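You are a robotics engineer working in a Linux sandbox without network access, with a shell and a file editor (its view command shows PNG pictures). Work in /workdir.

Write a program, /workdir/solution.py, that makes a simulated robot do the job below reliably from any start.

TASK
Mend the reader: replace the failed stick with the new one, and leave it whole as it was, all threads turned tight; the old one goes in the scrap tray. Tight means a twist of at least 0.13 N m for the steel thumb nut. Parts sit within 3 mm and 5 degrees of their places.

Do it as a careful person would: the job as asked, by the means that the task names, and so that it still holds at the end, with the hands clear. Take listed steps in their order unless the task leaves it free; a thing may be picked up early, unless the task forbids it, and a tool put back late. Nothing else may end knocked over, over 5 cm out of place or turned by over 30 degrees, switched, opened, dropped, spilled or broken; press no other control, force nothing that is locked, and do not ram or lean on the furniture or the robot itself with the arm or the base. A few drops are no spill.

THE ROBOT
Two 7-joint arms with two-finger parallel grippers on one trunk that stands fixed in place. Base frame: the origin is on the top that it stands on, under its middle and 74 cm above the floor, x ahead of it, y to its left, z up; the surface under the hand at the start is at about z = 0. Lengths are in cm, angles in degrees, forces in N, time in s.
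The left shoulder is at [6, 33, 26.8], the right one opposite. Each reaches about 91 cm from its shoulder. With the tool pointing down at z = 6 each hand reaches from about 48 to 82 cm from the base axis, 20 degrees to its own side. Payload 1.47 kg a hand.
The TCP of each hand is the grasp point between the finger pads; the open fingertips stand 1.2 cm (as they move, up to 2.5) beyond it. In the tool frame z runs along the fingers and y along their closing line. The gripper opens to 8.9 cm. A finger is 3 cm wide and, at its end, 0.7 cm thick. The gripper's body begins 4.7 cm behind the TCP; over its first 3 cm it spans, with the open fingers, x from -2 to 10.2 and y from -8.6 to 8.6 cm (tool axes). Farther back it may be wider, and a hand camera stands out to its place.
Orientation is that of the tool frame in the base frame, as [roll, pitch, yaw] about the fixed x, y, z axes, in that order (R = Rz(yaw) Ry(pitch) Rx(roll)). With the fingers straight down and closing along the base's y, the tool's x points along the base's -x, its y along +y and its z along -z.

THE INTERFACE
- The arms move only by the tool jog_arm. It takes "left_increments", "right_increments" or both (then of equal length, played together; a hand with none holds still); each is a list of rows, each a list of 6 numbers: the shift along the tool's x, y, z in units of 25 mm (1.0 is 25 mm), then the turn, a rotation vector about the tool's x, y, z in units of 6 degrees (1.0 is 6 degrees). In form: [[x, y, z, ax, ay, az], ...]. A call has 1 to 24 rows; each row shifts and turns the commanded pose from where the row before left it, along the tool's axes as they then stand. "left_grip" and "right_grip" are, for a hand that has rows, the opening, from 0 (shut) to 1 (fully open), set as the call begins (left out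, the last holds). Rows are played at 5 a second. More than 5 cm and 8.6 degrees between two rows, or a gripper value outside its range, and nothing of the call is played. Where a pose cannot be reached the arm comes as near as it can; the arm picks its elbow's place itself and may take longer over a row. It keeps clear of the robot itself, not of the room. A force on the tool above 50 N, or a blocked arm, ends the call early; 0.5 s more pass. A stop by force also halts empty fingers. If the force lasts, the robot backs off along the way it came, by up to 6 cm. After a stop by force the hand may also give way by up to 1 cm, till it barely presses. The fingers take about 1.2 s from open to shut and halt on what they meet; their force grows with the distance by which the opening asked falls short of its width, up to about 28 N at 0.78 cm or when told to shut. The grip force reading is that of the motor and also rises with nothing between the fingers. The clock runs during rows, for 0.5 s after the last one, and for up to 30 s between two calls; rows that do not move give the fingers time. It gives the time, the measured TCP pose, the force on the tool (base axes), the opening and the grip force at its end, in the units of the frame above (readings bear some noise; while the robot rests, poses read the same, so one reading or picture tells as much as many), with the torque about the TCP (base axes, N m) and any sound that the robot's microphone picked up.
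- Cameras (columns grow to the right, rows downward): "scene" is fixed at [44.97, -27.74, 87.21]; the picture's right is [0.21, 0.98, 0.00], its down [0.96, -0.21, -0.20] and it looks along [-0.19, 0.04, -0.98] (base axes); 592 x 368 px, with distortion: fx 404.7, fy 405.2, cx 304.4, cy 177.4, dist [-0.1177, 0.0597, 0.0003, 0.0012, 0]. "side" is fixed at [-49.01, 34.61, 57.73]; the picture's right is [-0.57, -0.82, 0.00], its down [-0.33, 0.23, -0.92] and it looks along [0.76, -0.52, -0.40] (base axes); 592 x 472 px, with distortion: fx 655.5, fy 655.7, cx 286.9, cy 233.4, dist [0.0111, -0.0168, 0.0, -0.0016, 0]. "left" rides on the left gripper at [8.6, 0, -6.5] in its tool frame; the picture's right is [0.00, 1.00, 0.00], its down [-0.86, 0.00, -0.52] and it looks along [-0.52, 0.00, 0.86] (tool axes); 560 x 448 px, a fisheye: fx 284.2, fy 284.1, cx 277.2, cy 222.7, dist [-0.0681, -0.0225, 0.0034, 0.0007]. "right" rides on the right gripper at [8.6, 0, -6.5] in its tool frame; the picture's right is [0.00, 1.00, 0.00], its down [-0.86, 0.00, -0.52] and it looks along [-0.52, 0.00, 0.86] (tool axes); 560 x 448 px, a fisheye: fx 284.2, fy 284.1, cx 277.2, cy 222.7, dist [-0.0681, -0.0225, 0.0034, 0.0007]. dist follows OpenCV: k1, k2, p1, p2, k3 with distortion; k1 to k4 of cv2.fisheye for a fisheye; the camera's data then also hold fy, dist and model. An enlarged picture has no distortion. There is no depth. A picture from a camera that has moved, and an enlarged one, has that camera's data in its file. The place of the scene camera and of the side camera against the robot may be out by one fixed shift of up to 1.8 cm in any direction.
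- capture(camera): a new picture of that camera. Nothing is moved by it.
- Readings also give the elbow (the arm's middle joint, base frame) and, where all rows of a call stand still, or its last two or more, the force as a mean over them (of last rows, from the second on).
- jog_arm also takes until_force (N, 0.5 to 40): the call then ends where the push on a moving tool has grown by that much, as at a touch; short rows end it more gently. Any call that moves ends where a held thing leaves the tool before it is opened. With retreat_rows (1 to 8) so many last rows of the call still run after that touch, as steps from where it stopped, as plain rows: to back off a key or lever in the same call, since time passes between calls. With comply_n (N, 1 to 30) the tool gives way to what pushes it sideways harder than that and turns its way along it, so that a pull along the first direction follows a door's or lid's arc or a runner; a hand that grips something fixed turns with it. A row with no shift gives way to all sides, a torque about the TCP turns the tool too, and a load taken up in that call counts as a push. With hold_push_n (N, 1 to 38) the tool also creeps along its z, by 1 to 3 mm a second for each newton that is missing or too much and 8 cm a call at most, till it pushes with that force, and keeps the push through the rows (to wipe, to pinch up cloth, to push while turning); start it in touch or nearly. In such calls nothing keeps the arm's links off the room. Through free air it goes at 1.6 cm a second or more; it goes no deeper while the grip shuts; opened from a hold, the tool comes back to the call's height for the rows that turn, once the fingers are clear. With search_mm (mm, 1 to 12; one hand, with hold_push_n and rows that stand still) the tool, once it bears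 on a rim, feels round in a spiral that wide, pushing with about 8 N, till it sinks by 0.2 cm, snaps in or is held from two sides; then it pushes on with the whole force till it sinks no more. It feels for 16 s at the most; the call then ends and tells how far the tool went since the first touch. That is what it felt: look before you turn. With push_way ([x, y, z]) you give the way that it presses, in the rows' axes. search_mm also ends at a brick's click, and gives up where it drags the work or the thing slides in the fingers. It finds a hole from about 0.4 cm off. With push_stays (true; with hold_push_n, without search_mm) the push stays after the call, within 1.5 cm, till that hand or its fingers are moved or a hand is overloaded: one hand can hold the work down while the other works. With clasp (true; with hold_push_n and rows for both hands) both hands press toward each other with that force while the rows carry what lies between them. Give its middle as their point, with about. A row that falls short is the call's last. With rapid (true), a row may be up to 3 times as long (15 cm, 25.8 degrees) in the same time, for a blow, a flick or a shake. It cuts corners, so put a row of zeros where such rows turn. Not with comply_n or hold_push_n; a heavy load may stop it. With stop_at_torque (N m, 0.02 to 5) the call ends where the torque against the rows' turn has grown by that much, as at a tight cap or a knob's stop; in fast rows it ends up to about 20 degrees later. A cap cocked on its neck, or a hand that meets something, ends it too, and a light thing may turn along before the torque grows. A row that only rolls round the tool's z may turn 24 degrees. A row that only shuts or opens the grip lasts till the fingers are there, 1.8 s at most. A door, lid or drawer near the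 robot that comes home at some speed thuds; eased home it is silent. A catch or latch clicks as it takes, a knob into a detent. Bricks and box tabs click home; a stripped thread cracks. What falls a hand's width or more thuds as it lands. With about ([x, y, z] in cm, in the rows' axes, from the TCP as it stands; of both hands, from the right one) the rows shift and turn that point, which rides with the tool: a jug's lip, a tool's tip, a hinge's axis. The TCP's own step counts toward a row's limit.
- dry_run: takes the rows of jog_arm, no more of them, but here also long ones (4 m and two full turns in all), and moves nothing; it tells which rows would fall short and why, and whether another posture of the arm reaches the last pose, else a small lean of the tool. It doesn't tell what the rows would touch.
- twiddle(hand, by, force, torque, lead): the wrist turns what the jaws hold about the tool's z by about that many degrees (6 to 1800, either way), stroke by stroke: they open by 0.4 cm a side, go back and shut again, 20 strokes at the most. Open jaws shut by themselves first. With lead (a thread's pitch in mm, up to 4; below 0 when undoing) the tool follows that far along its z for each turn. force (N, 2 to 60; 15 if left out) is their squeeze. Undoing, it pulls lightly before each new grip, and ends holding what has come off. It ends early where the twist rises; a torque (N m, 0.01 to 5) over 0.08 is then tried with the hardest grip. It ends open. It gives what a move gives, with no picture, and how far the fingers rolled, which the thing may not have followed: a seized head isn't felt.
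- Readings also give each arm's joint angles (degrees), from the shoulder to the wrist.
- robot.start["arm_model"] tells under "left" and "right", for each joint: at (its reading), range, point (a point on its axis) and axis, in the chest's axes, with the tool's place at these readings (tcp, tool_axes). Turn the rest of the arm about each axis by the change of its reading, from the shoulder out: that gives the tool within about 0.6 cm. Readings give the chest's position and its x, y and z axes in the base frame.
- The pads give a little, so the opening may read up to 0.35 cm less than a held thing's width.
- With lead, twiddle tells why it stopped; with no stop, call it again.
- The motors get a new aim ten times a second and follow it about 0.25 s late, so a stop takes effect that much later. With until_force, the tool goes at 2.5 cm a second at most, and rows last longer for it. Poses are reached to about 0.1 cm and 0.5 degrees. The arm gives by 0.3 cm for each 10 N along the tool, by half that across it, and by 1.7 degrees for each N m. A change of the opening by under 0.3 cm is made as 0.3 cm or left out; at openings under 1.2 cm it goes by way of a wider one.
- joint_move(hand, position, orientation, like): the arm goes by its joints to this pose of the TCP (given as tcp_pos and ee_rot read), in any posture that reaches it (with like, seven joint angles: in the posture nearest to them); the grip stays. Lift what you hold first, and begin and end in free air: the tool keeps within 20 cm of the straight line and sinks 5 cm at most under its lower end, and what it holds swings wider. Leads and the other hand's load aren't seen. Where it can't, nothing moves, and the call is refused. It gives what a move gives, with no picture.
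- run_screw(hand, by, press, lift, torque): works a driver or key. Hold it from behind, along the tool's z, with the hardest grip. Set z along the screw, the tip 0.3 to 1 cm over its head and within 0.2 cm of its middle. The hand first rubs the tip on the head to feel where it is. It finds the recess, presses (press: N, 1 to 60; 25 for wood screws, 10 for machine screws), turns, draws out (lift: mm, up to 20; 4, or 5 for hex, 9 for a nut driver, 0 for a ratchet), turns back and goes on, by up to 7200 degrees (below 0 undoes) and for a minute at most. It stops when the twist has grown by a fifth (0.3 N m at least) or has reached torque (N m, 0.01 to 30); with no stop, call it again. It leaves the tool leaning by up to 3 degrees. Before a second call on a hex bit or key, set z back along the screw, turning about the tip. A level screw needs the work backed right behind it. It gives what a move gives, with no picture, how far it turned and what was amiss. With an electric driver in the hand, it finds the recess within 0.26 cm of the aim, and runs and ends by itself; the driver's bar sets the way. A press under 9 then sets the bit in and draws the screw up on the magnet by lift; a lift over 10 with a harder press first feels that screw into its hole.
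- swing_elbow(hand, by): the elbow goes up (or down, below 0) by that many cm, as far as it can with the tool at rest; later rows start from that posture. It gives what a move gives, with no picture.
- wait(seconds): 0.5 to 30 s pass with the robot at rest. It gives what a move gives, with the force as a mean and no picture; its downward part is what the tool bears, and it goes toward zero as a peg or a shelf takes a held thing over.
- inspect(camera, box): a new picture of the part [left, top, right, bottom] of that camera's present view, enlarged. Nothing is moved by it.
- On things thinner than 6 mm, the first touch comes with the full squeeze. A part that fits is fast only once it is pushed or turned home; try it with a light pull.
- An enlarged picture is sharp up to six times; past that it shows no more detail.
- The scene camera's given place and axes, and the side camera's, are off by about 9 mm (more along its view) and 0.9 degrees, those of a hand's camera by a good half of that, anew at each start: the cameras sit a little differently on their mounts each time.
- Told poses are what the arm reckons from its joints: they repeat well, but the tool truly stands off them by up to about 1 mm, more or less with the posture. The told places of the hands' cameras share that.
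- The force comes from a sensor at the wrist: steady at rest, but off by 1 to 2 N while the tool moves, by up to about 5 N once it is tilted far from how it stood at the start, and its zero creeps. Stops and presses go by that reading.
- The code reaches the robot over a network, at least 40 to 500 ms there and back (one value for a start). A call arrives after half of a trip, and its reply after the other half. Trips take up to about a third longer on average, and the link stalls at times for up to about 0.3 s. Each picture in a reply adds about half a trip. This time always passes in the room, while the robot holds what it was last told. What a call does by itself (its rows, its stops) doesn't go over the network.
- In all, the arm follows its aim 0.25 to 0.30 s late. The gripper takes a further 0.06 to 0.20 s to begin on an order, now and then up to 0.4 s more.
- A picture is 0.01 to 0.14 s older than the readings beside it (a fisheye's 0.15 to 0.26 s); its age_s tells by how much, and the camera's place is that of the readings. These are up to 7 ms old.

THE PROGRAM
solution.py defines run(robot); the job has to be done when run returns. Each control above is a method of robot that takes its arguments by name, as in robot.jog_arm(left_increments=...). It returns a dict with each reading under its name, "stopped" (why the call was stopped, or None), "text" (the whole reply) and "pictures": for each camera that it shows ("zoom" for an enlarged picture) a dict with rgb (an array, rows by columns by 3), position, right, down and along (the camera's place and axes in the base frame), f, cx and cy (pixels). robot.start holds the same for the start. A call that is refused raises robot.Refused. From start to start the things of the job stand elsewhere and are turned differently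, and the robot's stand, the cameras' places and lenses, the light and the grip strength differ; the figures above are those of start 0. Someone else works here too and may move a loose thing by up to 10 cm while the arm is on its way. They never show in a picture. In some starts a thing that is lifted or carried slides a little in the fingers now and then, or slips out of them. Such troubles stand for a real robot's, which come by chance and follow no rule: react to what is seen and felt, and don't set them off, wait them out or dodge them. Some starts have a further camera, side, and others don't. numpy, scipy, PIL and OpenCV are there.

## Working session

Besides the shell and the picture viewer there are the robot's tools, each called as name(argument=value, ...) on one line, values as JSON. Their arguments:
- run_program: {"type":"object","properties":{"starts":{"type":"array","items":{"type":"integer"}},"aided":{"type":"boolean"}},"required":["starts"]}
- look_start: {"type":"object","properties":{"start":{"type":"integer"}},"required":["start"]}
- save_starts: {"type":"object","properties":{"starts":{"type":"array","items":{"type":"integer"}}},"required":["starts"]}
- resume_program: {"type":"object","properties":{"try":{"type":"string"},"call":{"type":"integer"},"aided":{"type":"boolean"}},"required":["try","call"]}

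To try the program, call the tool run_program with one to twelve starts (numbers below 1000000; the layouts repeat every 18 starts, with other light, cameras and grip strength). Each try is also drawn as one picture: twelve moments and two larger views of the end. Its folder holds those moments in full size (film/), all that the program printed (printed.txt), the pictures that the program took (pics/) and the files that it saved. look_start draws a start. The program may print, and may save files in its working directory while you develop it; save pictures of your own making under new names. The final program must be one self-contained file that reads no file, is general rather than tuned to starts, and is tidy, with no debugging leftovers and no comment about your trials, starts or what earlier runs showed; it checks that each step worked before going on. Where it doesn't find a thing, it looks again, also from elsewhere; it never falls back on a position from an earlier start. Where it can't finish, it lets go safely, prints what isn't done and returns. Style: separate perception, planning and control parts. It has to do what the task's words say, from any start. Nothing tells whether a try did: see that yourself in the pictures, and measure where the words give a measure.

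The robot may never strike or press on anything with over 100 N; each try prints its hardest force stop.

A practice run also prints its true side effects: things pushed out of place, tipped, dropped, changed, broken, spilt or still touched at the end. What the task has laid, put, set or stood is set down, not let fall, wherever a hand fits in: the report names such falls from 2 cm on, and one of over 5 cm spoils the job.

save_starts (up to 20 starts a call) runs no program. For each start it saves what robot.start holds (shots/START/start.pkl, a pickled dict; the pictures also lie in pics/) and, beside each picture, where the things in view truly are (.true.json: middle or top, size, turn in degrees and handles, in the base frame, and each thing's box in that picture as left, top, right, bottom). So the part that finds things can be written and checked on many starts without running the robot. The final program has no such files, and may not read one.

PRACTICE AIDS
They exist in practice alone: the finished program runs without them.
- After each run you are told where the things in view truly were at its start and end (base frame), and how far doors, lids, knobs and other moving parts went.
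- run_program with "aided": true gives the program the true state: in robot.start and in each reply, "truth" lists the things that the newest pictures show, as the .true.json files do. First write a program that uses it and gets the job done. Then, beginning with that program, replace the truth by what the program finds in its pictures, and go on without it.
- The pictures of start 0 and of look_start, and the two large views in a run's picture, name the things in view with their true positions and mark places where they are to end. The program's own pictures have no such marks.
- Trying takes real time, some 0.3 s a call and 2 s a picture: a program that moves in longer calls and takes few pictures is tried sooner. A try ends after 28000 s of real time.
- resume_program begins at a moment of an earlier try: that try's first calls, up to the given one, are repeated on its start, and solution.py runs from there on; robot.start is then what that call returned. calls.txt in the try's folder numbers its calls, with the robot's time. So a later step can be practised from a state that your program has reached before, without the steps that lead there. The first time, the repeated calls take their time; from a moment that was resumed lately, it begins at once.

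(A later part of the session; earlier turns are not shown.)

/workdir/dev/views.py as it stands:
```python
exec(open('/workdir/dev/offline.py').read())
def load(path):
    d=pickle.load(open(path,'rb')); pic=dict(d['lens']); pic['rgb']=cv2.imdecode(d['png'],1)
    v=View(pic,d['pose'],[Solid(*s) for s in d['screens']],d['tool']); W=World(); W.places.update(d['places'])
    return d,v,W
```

```bash
cd /workdir && cat dev/tail.py dev/build.py dev/t_fgrasp.py dev/t_pair.py
```

```text
# ---------------------------------------------------------------- DEV TAIL (not in the final build)
import os, pickle, json, time, traceback
np.set_printoptions(precision=2, suppress=True, linewidth=200)
_LOG = None; _R = None; _print = print
TRUE = {"reader": "reader base", "hood": "fan hood", "heat sink": "heat sink", "plug": "retaining plug", "old stick": "failed stick",
        "new stick": "new stick", "tray": "scrap tray", "first nut": "steel thumb nut", "second nut": "steel thumb nut"}
MIDDLE = {"reader": (0, 0, 1.95), "hood": (0, 0, 1.2), "heat sink": (0, 0, .85), "plug": (0, 0, .22), "old stick": (-.28, 0, .4),
          "new stick": (-.28, 0, .4), "tray": (0, 0, 1.1), "first nut": (0, 0, .55), "second nut": (0, 0, .55)}
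def log(*a):
    _LOG.write(f'{_R.n:4d} {_R.t:6.1f} ' + ' '.join(str(x) for x in a) + '\n'); _LOG.flush()
def print(*a):
    _print(f'[{_R.n} {_R.t:.0f}s]', *a); log('PRINT', *a)
def vs_truth(name, pose):
    T = [t for t in (_R.truth or []) if t['name'] == TRUE[name] and 'centre' in t]
    if not T: return ''
    c = carry(pose, MIDDLE[name]); t = min(T, key=lambda t: np.linalg.norm(c - t['centre']))
    dy = wrap(2 * (yaw_of(pose) - t['yaw'] + 90 * ('stick' in name))) / 2
    return f"ERR {c - t['centre']} yaw {dy:.1f} tilt {t['tilt']}"
class Proxy:
    def __init__(s, robot):
        s.robot, s.Refused, s.n, s.t, s.truth, s.last = robot, robot.Refused, 0, robot.start['time_s'], robot.start.get('truth'), dict(robot.start)
        s.start = robot.start
    def __getattr__(s, name):
        def call(**k):
            s.n += 1
            try: r = getattr(s.robot, name)(**k)
            except s.Refused as e:
                log('REFUSED', name, e); raise
            s.t = r.get('time_s', s.t); s.truth = r.get('truth') or s.truth
            s.last.update({a: b for a, b in r.items() if a not in ('pictures', 'truth')})
            hands = [h for h in HANDS if h + '_increments' in k or k.get('hand') == h]
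            for h in hands:
                rows = np.array(k.get(h + '_increments', [[0] * 6])) * Arm.ROW_UNITS
                opts = {a: (round(b * 8.9, 2) if a.endswith('grip') else b) for a, b in k.items() if not a.endswith('increments') and a not in ('hand', 'position', 'orientation', 'like', 'push_way')}
                log(' ', name[:5], h[0], len(rows), rows.sum(0), *[f'{a.split("_")[-1]}={b}' for a, b in opts.items()], '->', r[h + '_tcp_pos'], r[h + '_ee_rot'], 'F', r[h + '_force'], 'T', r[h + '_wrist_torque'], 'w', r[h + '_grip_width'],
                    ('q ' + str(np.round(r[h + '_joint angles']).astype(int)) if np.abs(rows[:, :3]).sum() > 5 or name == 'joint_move' else ''), ('HEARD ' + str(r['heard'])) if r.get('heard') else '', ('STOP ' + r['stopped'][:110]) if r.get('stopped') else '')
            if not hands and name == 'wait': log('  wait', *[(r[h + '_force'], r[h + '_wrist_torque']) for h in HANDS], r.get('heard') or '')
            elif not hands and r.get('heard'): log('  HEARD', r['heard'])
            return r
        return call
def overlay(view, shape, pose, tag, others=()):
    o = Outline(view, shape, pose, 3, others); im = np.ascontiguousarray(view.rgb[:, :, ::-1])
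    if len(o.points):
        e, s = o.nearest_edges(np.zeros(len(o.points)), 1.5); tol = max(1., .03 * view.scale(place_of(pose)))
        for p, ee, ss in zip(o.pixels, e, s):
            cv2.circle(im, tuple(int(v) for v in p * 16), 18, (0, 255, 0) if abs(ee) < tol and ss > .35 else (0, 0, 255), -1, cv2.LINE_AA, 4)
    cv2.putText(im, f'{_R.n} {tag}', (3, 16), 0, .55, (0, 255, 255), 2)
    cv2.imwrite(f'o_{_R.n:04d}.jpg', im)
_views = {}
def _keep(view, **k):
    pickle.dump(dict(lens=view.lens, png=cv2.imencode('.png', view.rgb)[1], pose=view.pose, tool=view.tool, truth=_R.truth, places=dict(_JOB.world.places),
                     screens=[(s.normals, s.offsets) for s in view.screens if isinstance(s, Solid)], **k), open(f'v_{_R.n:04d}.pkl', 'wb'))
_view = Scout.view
def _v(self, arm, points=None):
    v = _views['last'] = _view(self, arm, points); return v
Scout.view = _v
_rate = Scout.rate
def _r(self, arm, name, guess, focus=None):
    rating, pose = _rate(self, arm, name, guess, focus)
    log('RATE', name, arm and arm.name, f'{rating:.2f}', place_of(pose), f'yaw {yaw_of(pose):.1f}', 'moved', between(guess, pose), vs_truth(name, pose))
    overlay(_views['last'], self.world.shape(name), pose, f'{name} {rating:.2f}', self.world.solids(without=[name, *self.world.riders(name)]))
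    _keep(_views['last'], kind='rate', name=name, guess=guess, result=pose)
    return Sighting(rating, pose)
Scout.rate = _r
_refit = Scout.refit
def _f(self, arm, name, spans):
    before = self.world.pose(name); ok = _refit(self, arm, name, spans); pose = self.world.pose(name); fit = _views['fit']
    log('REFIT', name, 'on', self.world.parent(name), ok, f'rating {fit.found:.2f}', 'moved', between(before, fit.pose), vs_truth(name, fit.pose))
    overlay(_views['last'], SHAPES[name], fit.pose, f'refit {name} {fit.found:.2f}', self.world.solids(without=[name]))
    _keep(_views['last'], kind='refit', name=name, guess=before, result=fit.pose, spans=spans)
    return ok
Scout.refit = _f
_rate_fallen = Scout.rate_fallen
def _rf(self, arm, name, guess, views=()):
    t = time.process_time(); (rating, pose), vs = _rate_fallen(self, arm, name, guess, views)
    log('FALLEN', name, arm.name, len(vs), f'{rating:.2f}', place_of(pose), f'yaw {yaw_of(pose):.1f} lean {lean_of(pose):.1f}', 'moved', between(guess, pose), vs_truth(name, pose), f'cpu {time.process_time() - t:.1f}')
    overlay(_views['last'], FALLEN_SHAPES[name], pose, f'fallen {name} {rating:.2f}', self.world.solids(without=[name]))
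    _keep(_views['last'], kind='fallen', name=name, guess=guess, result=pose)
    return Sighting(rating, pose), vs
Scout.rate_fallen = _rf
_search_fallen = search_fallen
def search_fallen(view, name, middle, reach, height_at):
    _keep(view, kind='search', name=name, middle=middle, reach=reach); r = _search_fallen(view, name, middle, reach, height_at)
    log('SEARCH_FALLEN', name, middle, [place_of(p) for p in r], [t for t in _R.truth or [] if t['name'] == TRUE[name]]); return r
_jog = Arm.jog; _carries = collections.Counter(); _armed = {}
def _j(self, steps, opening=None, **options):
    if self.load and self.load in _armed and len(steps) > 5:
        share = _armed.pop(self.load); k = max(2, int(share * len(steps))); _jog(self, steps[:k]); log('INJECT DROP', self.load, place_of(self.world.pose(self.load)))
        w = GRASPS[self.load].width
        for width in (w + 1.6, w + 1.6, w - 1):
            self.call('jog_arm', **{self.name + '_increments': [[0] * 6], self.name + '_grip': width / 8.9})
        self.track(self.aim, 'the held thing left the tool'); return 'left'
    return _jog(self, steps, opening, **options)
Arm.jog = _j
_carry_to = Handler.carry_to
def _c(self, arm, places, swing=0.0):
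    _carries[arm.load] += 1
    for item in str(_CFG.get('drop', '')).split(','):
        f = item.split(':')
        if len(f) == 4 and os.getcwd().endswith('start' + f[0]) and f[1] == arm.load and int(f[2]) == _carries[arm.load]: _armed[arm.load] = float(f[3])
    return _carry_to(self, arm, places, swing)
Handler.carry_to = _c
_best_fit = best_fit
def best_fit(*a, **k):
    r = _best_fit(*a, **k); _views['fit'] = Fit(r[1], 0, r[0]); return r
_fit_mount = fit_mount
def fit_mount(views, shape, poses, mount):
    r = _fit_mount(views, shape, poses, mount)
    log('MOUNT', len(views), between(mount, r[0]), f'miss {r[2]:.2f}', place_of(r[1]), yaw_of(r[1]).round(2), vs_truth('reader', r[1])); return r
def _trace(cls, name, show=lambda a, r: ''):
    f = getattr(cls, name)
    def g(self, *a, **k):
        t = time.process_time()
        try: r = f(self, *a, **k)
        except Failure as e:
            log('FAIL in', name, e); raise
        log(name.upper(), show(a, r), f'cpu {time.process_time() - t:.1f}'); return r
    setattr(cls, name, g)
_trace(Planner, 'route', lambda a, r: (a[0], place_of(a[1]), f'top {max(p[2, 3] for p in r[0]):.1f} cost {r[1]:.1f}'))
_trace(Planner, 'approach', lambda a, r: (r[1].round(), f'{r[2]:.1f}'))
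_trace(Planner, 'choose_visit', lambda a, r: r); _trace(Planner, 'choose_pair', lambda a, r: r)
for _n in ('come_down', 'close_on', 'set_down', 'thread_on', 'slide_on', 'confirm', 'move_part'): _trace(Handler, _n, lambda a, r: r)
for _n in ('run_down', 'join_in', 'press_plug', 'plug_holds'): _trace(Job, _n, lambda a, r: r)
_trace(Mover, 'travel', lambda a, r: r or 'BLOCKED')
for _n in ('find', 'discover', 'find_fallen'): _trace(Scout, _n, lambda a, r: a[-1])
_trace(Scout, 'locate', lambda a, r: r or 'MOVED')
for _n in ('urge', 'bear'): _trace(Arm, _n, lambda a, r: (r, [(h, x.push) for h, x in _JOB.arms.items() if not x.at_rest]))
def _floor_png(job):
    f = job.floor; im = np.zeros((*f.grid.shape, 3), np.uint8); im[f.known] = 90; im[f.clutter] = (0, 0, 200)
    im[..., 1] = np.maximum(im[..., 1], np.clip(f.terrain(job.world) * 25, 0, 255)); cv2.imwrite('floor.png', im.transpose(1, 0, 2))
def _state(job):
    return dict(places=dict(job.world.places), floor={k: getattr(job.floor, k) for k in ('known', 'clutter', 'heights')}, n=_R.n, t=_R.t, last=dict(_R.last), aims={h: a.aim for h, a in job.arms.items()},
                arms={h: (a.mount, a.at_rest) for h, a in job.arms.items()}, extra={k: v for k, v in job.__dict__.items() if k not in ('world', 'floor', 'arms', 'planner', 'parking', 'overhead', 'robot', 'fallen')})
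_Job = Job
class Job(_Job):
    def __init__(self, robot):
        global _JOB
        _JOB = self; super().__init__(robot); self.first_step = 0
        if _STATE:
            self.world.places.update(_STATE['places']); self.floor.__dict__.update(_STATE['floor']); self.__dict__.update(_STATE['extra'])
            for h, a in self.arms.items():
                a.mount, a.at_rest = _STATE['arms'][h]; a.camera.doubt = self.overhead.doubt = 0; a.read(_STATE['last']); a.aim = _STATE.get('aims', {}).get(h, a.pose)
            self.first_step = _CFG['step']
    def steps(self):
        def wrapped(i, label, step):
            def go():
                pickle.dump(_state(self), open(f'state_{i:02d}.pkl', 'wb')); log('=====', i, label); _print(f'== {i} [{_R.n} {_R.t:.0f}s] {label}')
                if i >= _CFG.get('stop', 99): raise SystemExit
                if i == _CFG.get('probe_step', self.first_step) and _CFG.get('probe') and os.getcwd().endswith(str(_CFG.get('probe_start', ''))):
                    exec(open(_CFG['probe']).read(), globals(), {'job': self, 'robot': _R})
                step(); _floor_png(self)
            return go
        return [(label, wrapped(i, label, step)) for i, (label, step) in enumerate(super().steps())][self.first_step:]
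    def let_go(self):
        log(traceback.format_exc())
        if not _CFG.get('no_let_go'): super().let_go()
_run = run
def run(robot):
    global _LOG, _R, _STATE, _CFG
    _CFG = CONFIG; _LOG = open('log.txt', 'w'); _R = Proxy(robot); _STATE = None
    if robot.start['time_s'] > 0:
        d = '/workdir/runs/' + _CFG['run']; _R.start = pickle.load(open(d + '/start.pkl', 'rb')); _STATE = pickle.load(open(f"{d}/state_{_CFG['step']:02d}.pkl", 'rb')); _R.n = _STATE['n']; _R.last = dict(_STATE['last'])
        assert abs(_STATE['t'] - robot.start['time_s']) < 1, (_STATE['t'], robot.start['time_s'])
    pickle.dump(dict(_R.start), open('start.pkl', 'wb')); t = time.time()
    try: _run(_R)
    except SystemExit: pass
    except Exception: log(traceback.format_exc()); _print(traceback.format_exc()[-1500:])
    _print(f'END calls {_R.n} sim {_R.t:.0f} real {time.time() - t:.0f} cpu {time.process_time():.0f}')
"""python3 dev/build.py final | [run=025_start1 step=5 stop=9 probe=/path no_let_go=1]"""
import sys,glob,pickle
parts=[open(f).read().strip('\n') for f in sorted(glob.glob('/workdir/src/*.py'))]
text='\n\n\n'.join(parts)+'\n'
if sys.argv[1:]!=['final']:
    cfg={k:(int(v) if v.isdigit() else v) for k,v in (a.split('=') for a in sys.argv[1:])}
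    if 'run' in cfg:
        cfg['run']=glob.glob('/workdir/runs/%03d*'%cfg['run'] if isinstance(cfg['run'],int) else '/workdir/runs/'+cfg['run'])[0].split('/')[-1]
        st=pickle.load(open(f"/workdir/runs/{cfg['run']}/state_{cfg['step']:02d}.pkl",'rb'))
        print('resume',cfg['run'],'call',st['n'],'t',st['t'],[l.strip() for l in open(f"/workdir/runs/{cfg['run']}/calls.txt") if l.split()[0]==str(st['n'])])
    text+=f'\nCONFIG = {cfg!r}\n'+open('/workdir/dev/tail.py').read()
compile(text,'solution.py','exec'); open('/workdir/solution.py','w').write(text)
exec(open('/workdir/dev/views.py').read())
for f in sorted(glob.glob('/workdir/src/[45]*.py')): exec(compile(open(f).read(),f,'exec'))
run='runs/031_start21'
class R:
    start=pickle.load(open(run+'/start.pkl','rb'))
job=Job(R); st=pickle.load(open(run+'/state_10.pkl','rb'))
job.world.places.update(st['places']); job.floor.__dict__.update(st['floor'])
W=job.world; print({k:(v[0],place_of(v[1])) for k,v in W.places.items()})
def plan(name,pose):
    old=W.places[name]
    W.put(name,pose); job.fallen={name:[]}
    t=time.time(); places=job.refuges(name); t1=time.time()
    options=job.ways_to_hold(name,places); t2=time.time()
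    hand,index=job.planner.choose_visit([W.pose(name)@s@g for s,g,_ in options],goals=lambda k:job.goals(places,options[k][1]),extra=np.array([c for *_,c in options]))
    s,g,c=options[index]; tool=W.pose(name)@s@g
    tools,costs=job.goals(places,g); k=np.argmin(costs+job.planner.ease_of(tools))
    print(name,len(options),hand,f'cost {c:.1f}','tool z',tool[:3,2],'x',tool[:3,0],'at',place_of(tool),'in part',between(np.eye(4),g),'| place',places[k].parent,place_of(W.at(places[k])),'lean',round(lean_of(W.at(places[k]))),'tool z',tools[k][:3,2],f'cost {costs[k]:.1f}',f'{t1-t:.1f} {t2-t1:.1f} {time.time()-t2:.1f}s')
    W.places[name]=old
plan('old stick',flat(24.38,.95,2.0,-115.4))
for yaw in (0,90,200):
    plan('plug',flat(16,4,0,yaw)@LYING['plug'][0])
    plan('first nut',flat(16,4,0,yaw)@LYING['first nut'][0])
plan('plug',flat(16,4,0,0)@rests_of('plug')[2])
plan('first nut',flat(16,4,0,0))
plan('hood',flat(14,2,0,80)); plan('heat sink',flat(14,2,0,80))
exec(open('/workdir/dev/t_plan.py').read().split("if __name__")[0])
fam={'plug':(stick_presses(),[(SEATS["plug"] @ turn(z=yaw) @ pose, 2.6, cost + abs(yaw) / 40) for yaw in (0, -25, 25) for pose, cost in grasps_of("plug")]),
 'stick':(plate_presses(),[(SEATS['old stick']@shift(-.1)@g,3.2,c) for g,c in grasps_of('old stick')])}
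print({k:len(v[0]) for k,v in fam.items()})
for i in map(int,sys.argv[1:]):
    W,F,A,P,v=setup(i); R=W.pose('reader'); print('---',i,place_of(R)[:2],round(yaw_of(R)))
    for tag,(holds,works) in fam.items():
        H=[(R@p,o,c) for p,o,c in holds]; K=[(R@p,o,c) for p,o,c in works]; t=time.time()
        try:
            h,a,b=P.choose_pair(H,K); t=time.time()-t; ca=P.postures(h,[H[a][0]],MAST,count=60); cb=P.postures(other_hand(h),[K[b][0]],MAST,count=60)
            d=lambda T:f'x {T[0,3]:.0f} az {yaw_of(T):.0f} lean {180-lean_of(T):.0f}@{np.degrees(np.arctan2(-T[1,2],-T[0,2])):.0f}'
            print('  ',tag,h[0],d(holds[a][0]),f'c {ca[1][0]:.1f}',ca[0][0][2:].round().astype(int),'|',d(works[b][0]),f'c {cb[1][0]:.1f}',cb[0][0][2:].round().astype(int),f'gap {hand_gap(*H[a][:2],*K[b][:2]):.1f} t {t:.0f}')
        except Failure as e: print('  ',tag,e,time.time()-t)
```

```bash
cd /workdir && (timeout 250 python3 dev/t_fgrasp.py 2>&1 | cut -c1-260 | tail -15; timeout 250 python3 dev/t_pair.py 0 7 15 2>&1 | tail -12)
```

```text
first nut 14 left cost 5.3 tool z [ 0. -0. -1.] x [1. 0. 0.] at [16.    4.    3.21] in part [   2.15    0.      0.55  127.28    0.   -127.28] | place None [ 18.57 -10.09   1.06] lean 90 tool z [ 0.  0. -1.] cost 4.8 0.2 0.7 2.5s
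plug 14 left cost 3.2 tool z [ 0.    0.87 -0.5 ] x [0.   0.5  0.87] at [16.    2.7   2.78] in part [  2.03   0.     1.92 173.87   0.   -46.59] | place first nut [ 25.26 -10.26   1.1 ] lean 0 tool z [ 0.03  0.5  -0.87] cost 0.0 0.2 0.7 1.6s
first nut 14 left cost 4.9 tool z [-0.  0. -1.] x [-0. -1.  0.] at [16.    4.    3.01] in part [ -1.95   0.     0.55 127.28  -0.   127.28] | place None [ 18.57 -10.09   1.06] lean 90 tool z [-0. -0. -1.] cost 4.8 0.2 0.7 2.6s
plug 13 left cost 4.4 tool z [ 0. -0. -1.] x [0.94 0.34 0.  ] at [16.   4.   2.9] in part [ -2.15   0.     0.61 127.28  -0.   127.28] | place None [ 18.52 -10.06   0.75] lean 90 tool z [-0. -0. -1.] cost 4.2 0.2 0.6 1.3s
first nut 13 left cost 5.0 tool z [ 0. -0. -1.] x [0.94 0.34 0.  ] at [16.    4.    3.01] in part [ -1.95   0.     0.55 127.28  -0.   127.28] | place None [ 18.57 -10.09   1.06] lean 90 tool z [-0. -0. -1.] cost 4.8 0.2 0.7 2.3s
Traceback (most recent call last):
  File "/workdir/dev/t_fgrasp.py", line 23, in <module>
    plan('plug',flat(16,4,0,0)@rests_of('plug')[2])
    ~~~~^^^^^^^^^^^^^^^^^^^^^^^^^^^^^^^^^^^^^^^^^^^
  File "/workdir/dev/t_fgrasp.py", line 14, in plan
    hand,index=job.planner.choose_visit([W.pose(name)@s@g for s,g,_ in options],goals=lambda k:job.goals(places,options[k][1]),extra=np.array([c for *_,c in options]))
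               ~~~~~~~~~~~~~~~~~~~~~~~~^^^^^^^^^^^^^^^^^^^^^^^^^^^^^^^^^^^^^^^^^^^^^^^^^^^^^^^^^^^^^^^^^^^^^^^^^^^^^^^^^^^^^^^^^^^^^^^^^^^^^^^^^^^^^^^^^^^^^^^^^^^^^^^^
  File "/workdir/src/33_planner.py", line 154, in choose_visit
    raise Unreachable("no hand reaches there")
Unreachable: no hand reaches there
    first = rated(view, shape, guess, spans, slack, others)
  File "/workdir/src/25_search.py", line 156, in rated
    fit = fit_shape([view], shape, guess, spans, slack, others)
  File "/workdir/src/20_vision.py", line 198, in fit_shape
    outlines = outlines_near(views, shape, pose, reach, others)
  File "/workdir/src/20_vision.py", line 163, in outlines_near
    outlines = [Outline(view, shape, pose, 5 + 1.3 * reach * view.scale(place_of(pose)), others) for view in views]
                                                                        ~~~~~~~~^^^^^^
  File "/workdir/src/00_head.py", line 86, in place_of
    return pose[:3, 3].copy()
           ~~~~^^^^^^^
TypeError: tuple indices must be integers or slices, not tuple
```

```bash
cd /workdir && cat src/33_planner.py src/36_grasps.py
```

```text
def sweeps(shoulder, starts, goals, count):
    """Paths from starts to goals that arc about the shoulder: (2, n, count, 4, 4).

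    The first set spins the tool the shorter way against the arm, the second the other way.
    """
    def polar(poses):
        x, y = (poses[:, :2, 3] - shoulder[:2]).T
        return np.c_[np.hypot(x, y), np.degrees(np.arctan2(y, x)), poses[:, 2, 3]]

    def heading(poses):
        return np.degrees(np.arctan2(poses[:, 1, 0], poses[:, 0, 0]))

    def about_z(angles):
        return Rotation.from_rotvec(np.outer(np.radians(angles), [0, 0, 1]))

    first, change = polar(starts), polar(goals) - polar(starts)
    short = wrap(heading(goals) - heading(starts) - change[:, 1])
    begin, end = Rotation.from_matrix(starts[:, :3, :3]), Rotation.from_matrix(goals[:, :3, :3])
    lean = ((about_z(change[:, 1] + short) * begin).inv() * end).as_rotvec()
    paths = np.tile(np.eye(4), (2, len(starts), count, 1, 1))
    for k, share in enumerate(np.linspace(0, 1, count)):
        radius, bearing, z = (first + share * change).T
        paths[:, :, k, :3, 3] = np.c_[shoulder[0] + radius * np.cos(np.radians(bearing)),
                                      shoulder[1] + radius * np.sin(np.radians(bearing)), z]
        for way, spin in enumerate((short, short - np.where(short > 0, 360, -360))):
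            rotation = about_z(share * (change[:, 1] + spin)) * begin * Rotation.from_rotvec(share * lean)
            paths[way, :, k, :3, :3] = rotation.as_matrix()
    return paths


def lifted(poses, height):
    """The poses, raised to this height where they are lower."""
    poses = np.array(poses)
    poses[..., 2, 3] = np.maximum(poses[..., 2, 3], height)
    return poses


def hand_gap(first, first_opening, second, second_opening):
    """The least distance between two hands, near enough."""
    def one_way(pose, opening, other, other_opening):
        points = carry(inverse(other) @ pose, hand_points(opening))
        return min(Solid.box(*box).distance(points).min() for box in hand_boxes(other_opening))

    return min(one_way(first, first_opening, second, second_opening),
               one_way(second, second_opening, first, first_opening))


class Planner:
    """Chooses hands, postures and paths.  A cost under 2 is easy, one over 10 is not to be tried."""

    JUMP, IMPOSSIBLE = 3.0, 25.0    # the costs of a move by joints, and beyond which nothing is tried
    SAFE_HEIGHT = 34.0              # over everything on the table
    STRAY_HEIGHT = 2.4              # of a loose thing that may have been moved unseen
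    SHYNESS = 2.0                   # the robot keeps an arm so far from the other one

    def __init__(self, arms, world, floor):
        self.arms, self.world, self.floor = arms, world, floor
        self.random = np.random.default_rng(0)
        self.ground = self.wide_ground = None
        self.dead_ends = {hand: [] for hand in HANDS}      # tool poses that a hand failed to get to
        self.refresh()
        self.resting = {hand: arms[hand].chain.body(self.postures(hand, [self.rest_pose(hand)], MAST)[0][0])
                        for hand in HANDS}

    def refresh(self):
        terrain = self.floor.terrain(self.world)
        self.ground, self.wide_ground = self.floor.grid.grown(terrain, 0.8), self.floor.grid.grown(terrain, 4)

    def rest_pose(self, hand):
        """Behind the shoulder, and so far out that the elbow leans away from the table."""
        chain = self.arms[hand].chain
        return shift(*chain.shoulder[:2], self.SAFE_HEIGHT) @ turn(z=-150 * chain.side) @ shift(52) @ pointing_down(0)

    def obstacles(self, hand, other_at_rest=True):
        other = self.arms[other_hand(hand)]
        body = self.resting[other.name] if other_at_rest else other.chain.body(other.joints)
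        return np.vstack([MAST, body[:-len(HAND)] + [0, 0, 0, self.SHYNESS], body[-len(HAND):]])

    def cost(self, hand, joints, obstacles, swing=0.0):
        """How awkward each posture is; swing is the roll that the wrist must have to spare."""
        chain, grid = self.arms[hand].chain, self.floor.grid
        tools, points, axes = chain.forward(joints)
        room = np.minimum(joints - chain.low, chain.high - joints)
        room[:, 6] -= swing
        rates = chain.jacobian(tools, points, axes)
        agility = np.sqrt(np.abs(np.linalg.eigvalsh(rates @ rates.transpose(0, 2, 1))[:, 0]))
        spheres = chain.spheres(tools, points, axes)
        trunk, moving = np.split(spheres, [len(COLUMN + UPPER_ARM)], 1)
        limb = moving[:, :-len(HAND)]
        body = np.einsum("nij,pj->npi", tools[:, :3, :3], HAND_BODY) + tools[:, None, :3, 3]
        over_ground = np.minimum((limb[..., 2] - limb[..., 3] - grid.read(self.wide_ground, limb)).min(1),
                                 (body[..., 2] - grid.read(self.ground, body)).min(1))
        dead_ends = sum(1 * (np.linalg.norm((tools - pose)[:, :3] * [5, 0, 0, 1], axis=(1, 2)) < 4)
                        for pose in self.dead_ends[hand])
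        return (2 * tightness(room, 20, 3).sum(1) + 10 * tightness(room, 4, 0).sum(1) + 10 * dead_ends
                + 2 * tightness(agility, 0.25, 0.08) + 2 * tightness(joints[:, 3], 72, 45)
                + 4 * tightness(gaps(spheres[:, len(COLUMN):], obstacles), 4, 0)
                + 4 * tightness(gaps(moving[:, len(FOREARM):], trunk), 4, 0)
                + 3 * tightness(over_ground, 2, -1)
                + 0.4 * (joints[:, 2] / 90) ** 2
                + 5 * ramp(np.abs(joints[:, 4]), 70, 120) + 4 * ramp(joints[:, 5], 18, -6))   # the wrist would flip

    def postures(self, hand, goals, obstacles, swing=0.0, count=20):
        """The best posture for each goal, and its cost."""
        chain, goals = self.arms[hand].chain, np.array(goals)
        seeds = chain.seeds(goals, count, self.random).reshape(-1, 7)
        joints, misses = chain.solve(seeds, np.repeat(goals, count, 0), 14, free=True)
        costs = (self.cost(hand, joints, obstacles, swing) + 100 * ramp(misses, 0.2, 1)).reshape(-1, count)
        best = costs.argmin(1)
        return joints.reshape(-1, count, 7)[np.arange(len(goals)), best], costs.min(1)

    def ease_of(self, tools):
        """The cost of each tool pose for the hand that reaches it better."""
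        return np.min([self.postures(hand, tools, self.obstacles(hand))[1] for hand in HANDS], 0)

    def follow(self, hand, joints, paths, obstacles, swing=0.0):
        """The cost of following each path (n, count, 4, 4) from each posture, and the postures at the end."""
        chain, worst = self.arms[hand].chain, np.zeros(len(joints))
        begin = self.cost(hand, joints, obstacles)
        for k in range(paths.shape[1]):
            joints, misses = chain.solve(joints, paths[:, k], 3)
            on_the_way = 0.6 * (self.cost(hand, joints, obstacles) - begin) + 100 * ramp(misses, 0.5, 1.5)
            worst = np.maximum(worst, on_the_way)
        return np.maximum(worst, self.cost(hand, joints, obstacles, swing)), joints

    def onward(self, hand, joints, starts, goals, swing=0.0):
        """The cost of going on from each start, in that posture, to its goal, over the low things."""
        paths = sweeps(self.arms[hand].chain.shoulder, lifted(starts, 10), lifted(goals, 10), 10)
        paths = np.concatenate([paths, np.broadcast_to(goals[:, None], (2, len(goals), 1, 4, 4))], 2)
        costs, _ = self.follow(hand, np.tile(joints, (2, 1)), np.concatenate(paths), self.obstacles(hand), swing)
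        return costs.reshape(2, -1).min(0)

    def choose_visit(self, tools, hands=HANDS, swing=0.0, goals=None, goal_swing=0.0, extra=0.0):
        """The hand and the index of the best of these tool poses.

        goals: for each tool pose, the tool poses one of which has to be reached next, with their costs.
        """
        self.refresh()
        tools, choices = np.array(tools), []
        for hand in hands:
            arm = self.arms[hand]
            joints, costs = self.postures(hand, tools, self.obstacles(hand), swing)
            costs = costs + extra + 0.6 * ramp(np.abs(joints - arm.joints).max(1), 30, 180)
            costs += 0.8 * (arm.at_rest and not self.arms[other_hand(hand)].at_rest)
            for index in np.argsort(costs)[:6]:
                later = 0.0
                if goals is not None and costs[index] < self.IMPOSSIBLE:
                    later = self.goal_costs(hand, joints[index], tools[index], *goals(index), goal_swing).min()
                choices.append((costs[index] + later, hand, index))
        cost, hand, index = min(choices)
        if cost > self.IMPOSSIBLE:
            raise Unreachable("no hand reaches there")
        return hand, index

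    def goal_costs(self, hand, joints, start, goals, extra, swing):
        count = len(goals)
        costs = self.onward(hand, np.tile(joints, (count, 1)), np.tile(start, (count, 1, 1)), goals, swing)
        if costs.min() > 2 * self.JUMP:
            costs = np.minimum(costs, self.postures(hand, goals, self.obstacles(hand), swing)[1] + 2 * self.JUMP)
        return costs + extra

    def choose_goal(self, hand, goals, extra=0.0, swing=0.0):
        """The index of the tool pose that this hand goes on to best."""
        self.refresh()
        arm = self.arms[hand]
        costs = self.goal_costs(hand, arm.joints, arm.pose, np.array(goals), extra, swing)
        if costs.min() > self.IMPOSSIBLE:
            raise Unreachable(f"the {hand} hand doesn't reach there")
        return costs.argmin()

    def choose_pair(self, holds, works):
        """The holding hand and the indices of the best pair among two lists of (pose, opening, cost)."""
        self.refresh()
        postures = {}
        for hand in HANDS:
            chain, fixed = self.arms[hand].chain, self.obstacles(hand)[:len(MAST) + len(COLUMN) + 1]
            for role, options in (("hold", holds), ("work", works)):
                joints, costs = self.postures(hand, [option[0] for option in options], fixed)
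                postures[hand, role] = chain.spheres(*chain.forward(joints)), costs + [o[2] for o in options]
        ranked = []
        for hand in HANDS:
            (first, first_costs), (second, second_costs) = postures[hand, "hold"], postures[other_hand(hand), "work"]
            limb = -len(HAND)
            room = np.minimum(gaps(first[:, None, :limb], second[None]), gaps(first[:, None], second[None, :, :limb]))
            costs = first_costs[:, None] + second_costs[None] + 4 * tightness(room - self.SHYNESS, 3, -1)
            ranked += [(cost, hand, *pair) for pair, cost in np.ndenumerate(costs)]
        best = (self.IMPOSSIBLE,)
        for cost, hand, hold, work in sorted(ranked):
            if cost >= best[0]:
                break
            gap = hand_gap(*holds[hold][:2], *works[work][:2])
            best = min(best, (cost + 6 * tightness(gap, 1.8, 0.7), hand, hold, work))
        if len(best) == 1:
            raise Failure("the hands can't work there together")
        return best[1:]

    def calibration_poses(self, hand, reader):
        """Five tool poses over the reader, spread in roll and place, that the hand reaches with ease."""
        self.refresh()
        outward = place_of(reader)[:2] - self.arms[hand].chain.shoulder[:2]
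        reach = np.linalg.norm(outward)
        middle = place_of(reader)[:2] + outward / reach * np.clip(np.clip(reach, 34, 60) - reach, -8, 8)
        pattern = [shift(y=y) @ pointing_down(roll) for roll, y in ((-60, 0), (-10, 6), (0, 0), (10, -6), (60, 0))]
        bearing = np.degrees(np.arctan2(outward[1], outward[0]))
        sets = np.array([[flat(*middle, 14, bearing + azimuth) @ pose for pose in pattern] for azimuth in (0, -45, 45)])
        costs = self.postures(hand, np.concatenate(sets), self.obstacles(hand))[1].reshape(len(sets), -1)
        return sets[(costs.max(1) + [0, 0.5, 0.5]).argmin()]

    def clear_height(self, hand, path):
        """The tool height at which the hand and its load pass over all things along the path."""
        points = [hand_points(self.arms[hand].opening)]
        for name in self.world.riders(hand):
            points.append(carry(self.world.offset(name), np.vstack([SHAPES[name].points, SHAPES[name].corners()])))
        points = np.einsum("nij,pj->npi", path[:, :3, :3], np.vstack(points))
        ground = np.maximum(self.floor.grid.read(self.ground, points + path[:, None, :3, 3]), self.STRAY_HEIGHT)
        return (ground - points[..., 2]).max() + 1.0

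    def station(self, hand, pose):
        """An upright tool pose high over this one, at an easy distance from the shoulder."""
        shoulder = self.arms[hand].chain.shoulder[:2]
        outward = pose[:2, 3] - shoulder
        place = shoulder + unit(outward) * np.clip(np.linalg.norm(outward), 30, 48)
        return shift(*place, self.SAFE_HEIGHT) @ pointing_down(yaw_of(pose))

    def approach(self, hand, goal, swing=0.0):
        """The station over a goal, the posture there that leads to the goal's best, and the cost of that."""
        obstacles, station = self.obstacles(hand, other_at_rest=False), self.station(hand, goal)
        posture, cost = self.postures(hand, [goal], obstacles, swing, count=60)
        way_up = sweeps(self.arms[hand].chain.shoulder, goal[None], station[None], 16)[0]
        return station, self.follow(hand, posture, way_up, obstacles)[1][0], cost[0]

    def route(self, hand, goal, then, swing=0.0):
        """The best path to the goal after which the pose `then` can follow, and its cost."""
        self.refresh()
        arm, shoulder = self.arms[hand], self.arms[hand].chain.shoulder
        arcs = []
        for way, direct in enumerate(sweeps(shoulder, arm.pose[None], goal[None], 50)[:, 0]):
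            least = self.clear_height(hand, direct)
            arcs += [sweeps(shoulder, lifted([arm.pose], height), lifted([goal], height), 37)[way, 0]
                     for height in (least, least + 10, self.SAFE_HEIGHT + 8)]
        paths = np.array([[*arc[::2], (arc[-1] + goal) / 2, goal, then] for arc in arcs])
        costs, _ = self.follow(hand, np.tile(arm.joints, (len(paths), 1)), paths,
                               self.obstacles(hand, other_at_rest=False), swing)
        costs += np.tile([0, 0.7, 1.4], 2) + np.repeat([0, 0.5], 3)
        arc = arcs[costs.argmin()]
        length, angle = np.sum([apart(*pair) for pair in zip(arc, arc[1:])], 0)
        rows = max(length / 3.2, angle / 7)
        arc = arc[::next((skip for skip in (36, 18, 12, 9, 6, 4, 3, 2) if 36 / skip >= rows), 1)]
        return [arc[0], *arc, arc[-1], goal], costs.min() + 8 * ramp(length, 60, 100)


Grasp = collections.namedtuple("Grasp", "height width opening back tilts")
NUT_GRASP = Grasp(height=0.33, width=2.1, opening=3.2, back=0.0, tilts=(0,))
STICK_GRASP = Grasp(height=0.18, width=2.2, opening=3.2, back=0.0, tilts=(0, -14, 14))
GRASPS = {"hood": Grasp(height=1.1, width=4.8, opening=6.2, back=0.0, tilts=(0, -18, 18)),
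          "heat sink": Grasp(height=0.25, width=4.4, opening=6.0, back=0.0, tilts=(0, -14, 14)),
          "plug": Grasp(height=0.22, width=1.47, opening=2.6, back=0.35, tilts=(0, -15, 15)),
          "first nut": NUT_GRASP, "second nut": NUT_GRASP, "old stick": STICK_GRASP, "new stick": STICK_GRASP}
FINGER_HALF_WIDTH = 1.5


def grasp_pose(grasp, azimuth, tilt):
    """The tool in a part's frame: jaws across the azimuth, the fingers' lowest corner at the grasp's height."""
    height = grasp.height + FINGER_HALF_WIDTH * np.sin(np.radians(abs(tilt)))
    return shift(-grasp.back, 0, height) @ pointing_down(azimuth, tilt) @ shift(z=-finger_reach(grasp.width))


def grasps_of(name, azimuths=(0, 180)):
    """The ways to hold a part, each with a cost."""
    grasp = GRASPS[name]
    return [(grasp_pose(grasp, azimuth, tilt), 1.0 * (tilt != 0) + abs(wrap(2 * azimuth)) / 100)
            for azimuth in azimuths for tilt in grasp.tilts]


def clear_of_table(tools, poses):
    """Whether each tool can bring its load to that pose, or near enough to let it go there."""
    def lowest(points):
        return (tools[:, 2, :3] @ points.T).min(1) + tools[:, 2, 3]

    return (lowest(HAND_BODY) > 0.8) & (lowest(finger_points(2.0)) > poses[:, 2, 3] - 1.15)


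def fallen_grasps(name, pose, solids, random):
    """The ways to hold a part that lies anyhow among these solids: (spin of the part, grasp, cost)."""
    grasp, shape = GRASPS[name], SHAPES[name]
    if shape.repeat:
        headings = list(itertools.product((0,), (0, 180), (0, -15, 15, -30, 30)))
    else:
        level = np.degrees(np.arctan2(pose[2, 1], pose[2, 0]))
        headings = list(itertools.product(level + np.arange(0, 360, 30), (0,), range(-180, 180, 15)))
    spots = np.array(list(itertools.product(np.linspace(-2.2, 2.2, 5) if shape.repeat else (0,),   # along the part
                                            (0, -1.1, 1.1), (0.55, 0.35, 0.2, 0))))     # across the pad, and up it
    spot_costs = 0.5 * np.abs(spots[:, :2]).sum(1) + 4 * tightness(spots[:, 2], 0.45, 0)
    waist, tip = shape.corners()[:, 2].max() / 2, finger_reach(grasp.width)
    fingers = np.vstack([finger_points(grasp.opening), finger_points(grasp.width)])
    fingers = fingers[fingers[:, 2] > tip - 3]

    def room(tools, points):
        points = np.einsum("nij,pj->npi", tools[:, :3, :3], points) + tools[:, None, :3, 3]
        return np.min([points[..., 2]] + [solid.distance(points) for solid in solids], axis=(0, 2))

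    options = []
    for spin, azimuth, tilt in headings:
        frame, heading = pose @ turn(z=spin), pointing_down(azimuth, tilt)
        lean, roll = 180 - lean_of(frame @ heading), abs(frame[2, 1])
        if lean < 66 and roll < 0.65:
            grasps = np.array([shift(along, 0, waist) @ heading @ shift(x, 0, up - tip) for along, x, up in spots])
            gaps = np.minimum(room(frame @ grasps, fingers), room(frame @ grasps, HAND_BODY) - 0.6)
            costs = spot_costs + random.uniform(0, 0.7, len(gaps))
            costs += 3 * tightness(gaps, 0.35, 0.05) + 100 * (gaps < 0.05)
            if costs.min() < 100:
                options.append((turn(z=spin), grasps[costs.argmin()],
                                costs.min() + lean / 60 + 2 * roll + abs(tilt) / 30 * bool(shape.repeat)))
    if not options:
        raise Failure(f"the fingers can't get at the {name} where it lies")
    return options


def presses(spot, sides, tilts):
    """Ways to put shut fingers on a spot of the reader, the wrist leaning to a side: (tool, opening, cost)."""
    tip = np.array([(x, y, finger_reach(0)) for x in (-FINGER_HALF_WIDTH, FINGER_HALF_WIDTH) for y in (-0.7, 0.7)])
    fingers, options = finger_points(0), []
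    for side, tilt, azimuth in itertools.product(sides, tilts, range(0, 360, 45)):
        pose = turn(z=side) @ turn(y=tilt) @ pointing_down(azimuth)
        corners = carry(pose, tip)
        lowest = corners[corners[:, 2] < corners[:, 2].min() + 0.01].mean(0)
        pose = shift(*(spot - lowest)) @ pose
        if min(solid.distance(carry(pose, fingers)).min() for solid in SHAPES["reader"].solids[1:]) > 0.25:
            options.append((pose, 0.0, (tilt - tilts[0]) / 30 + 0.4 * (azimuth % 90 != 0)))
    return options


def stick_presses():
    """Ways to hold the reader down by its stick, leaning away from the plug."""
    top = SEATS["old stick"][2, 3] + STICK_HEIGHT
    return [(pose, opening, cost + tipping) for x, tipping in ((1.0, 0), (1.8, 0.5), (2.9, 2))
            for pose, opening, cost in presses((x, 0, top), (-70, -35, 0, 35, 70), (18, 27, 36))]


def plug_presses():
    """Ways to press on the plug's head."""
    head = carry(SEATS["plug"], (0, 0, PLUG_HEIGHT + PLUG_PROUD))
    leaning = presses(head, (0, 90, 180, 270), (12,))
    return presses(head, (0,), (0,)) + [(pose, opening, cost + 1.5) for pose, opening, cost in leaning]


def plate_presses():
    """Ways to hold the reader down by a corner of its plate, leaning away from the bay."""
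    return [press for end, edge in itertools.product((-1, 1), (-1, 1))
            for press in presses((8.5 * end, 2.2 * edge, PLATE_TOP),
                                 edge * (90 - end * np.array([0, 45, 90])), (10, 20, 30))]


class Parking:
    """Finds places on the bare table for the parts that come off."""

    def __init__(self, arms, world, floor):
        self.world, self.floor = world, floor
        self.shoulders = np.array([arm.chain.shoulder[:2] for arm in arms.values()])

    @staticmethod
    def footprint(name):
        reach = GRASPS[name].opening / 2 + 1.2
        fingers = box_edges(((-1.6, 1.6), (-reach, reach), (0, 0)), 1.5)
        corners = SHAPES[name].corners()
        body = box_edges([(low, high) for low, high in zip(corners.min(0), corners.max(0) * [1, 1, 0])], 1.5)
        return np.unique(np.vstack([fingers, body]), axis=0)

    def ranked(self, name, blocked):
        """All poses with room for the part, the best first, and their costs."""
        grid, reader = self.floor.grid, self.world.pose("reader")
        room = self.floor.depth(blocked == 0)
        places = Grid(place_of(reader) - 38, place_of(reader) + 38, 1.5).points().reshape(-1, 3)
        places = places[grid.read(room, places) > 2]
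        reach = np.linalg.norm(places[:, None, :2] - self.shoulders, axis=2)
        far = (0.05 * np.linalg.norm(places - place_of(reader), axis=1)
               + 2 * (tightness(reach, 28, 20) + tightness(reach, 60, 70)).min(1)       # easy for one hand
               + (tightness(reach, 24, 14) + tightness(reach, 60, 74)).max(1)           # and better for both
               + 2 * tightness(np.linalg.norm(places, axis=1), 20, 12))                 # away from the trunk
        poses, costs = [], []
        for yaw in range(-180, 180, 15 if SHAPES[name].repeat else 60):
            rotation = turn(z=yaw_of(reader) + yaw)
            gap = grid.read(room, places[:, None] + carry(rotation, self.footprint(name))).min(1)
            poses += [shift(*place) @ rotation for place in places[gap > 0.7]]
            costs += list((far + 2 * tightness(gap, 3, 0.7) + abs(yaw) / 300)[gap > 0.7])
        if not poses:
            raise Failure(f"there is no room to put the {name} down")
        order = np.argsort(costs)
        return np.array(poses)[order], np.array(costs)[order]

    def places(self, name, count=50):
        """A spread of good places for a part that leave room for the covers still to come off."""
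        floor = self.floor
        blocked = (~floor.known | floor.clutter | (floor.terrain(self.world) > 0)).astype(np.float32)
        for later in ("heat sink", "hood"):
            if later != name and self.world.parent(later) == "reader":
                best = self.ranked(later, blocked)[0][0]
                floor.grid.fill(blocked, carry(best, 1.08 * SHAPES[later].corners()), 1)
        poses, costs = self.ranked(name, blocked)
        chosen, left = [], np.ones(len(poses), bool)
        while left.any() and len(chosen) < count:
            chosen.append(left.argmax())
            offsets = poses - poses[chosen[-1]]
            left &= (np.linalg.norm(offsets[:, :2, 3], axis=1) > 5) | (np.linalg.norm(offsets[:, :2, 0], axis=1) > 0.7)
        return [Place(None, poses[k], costs[k]) for k in chosen]
```

```bash
cd /workdir && python3 dev/build.py stop=99 && python3 dev/undefined.py; cp -r src src_v34
```

```text
undefined {}
attrs set()
unused []
long lines []
```

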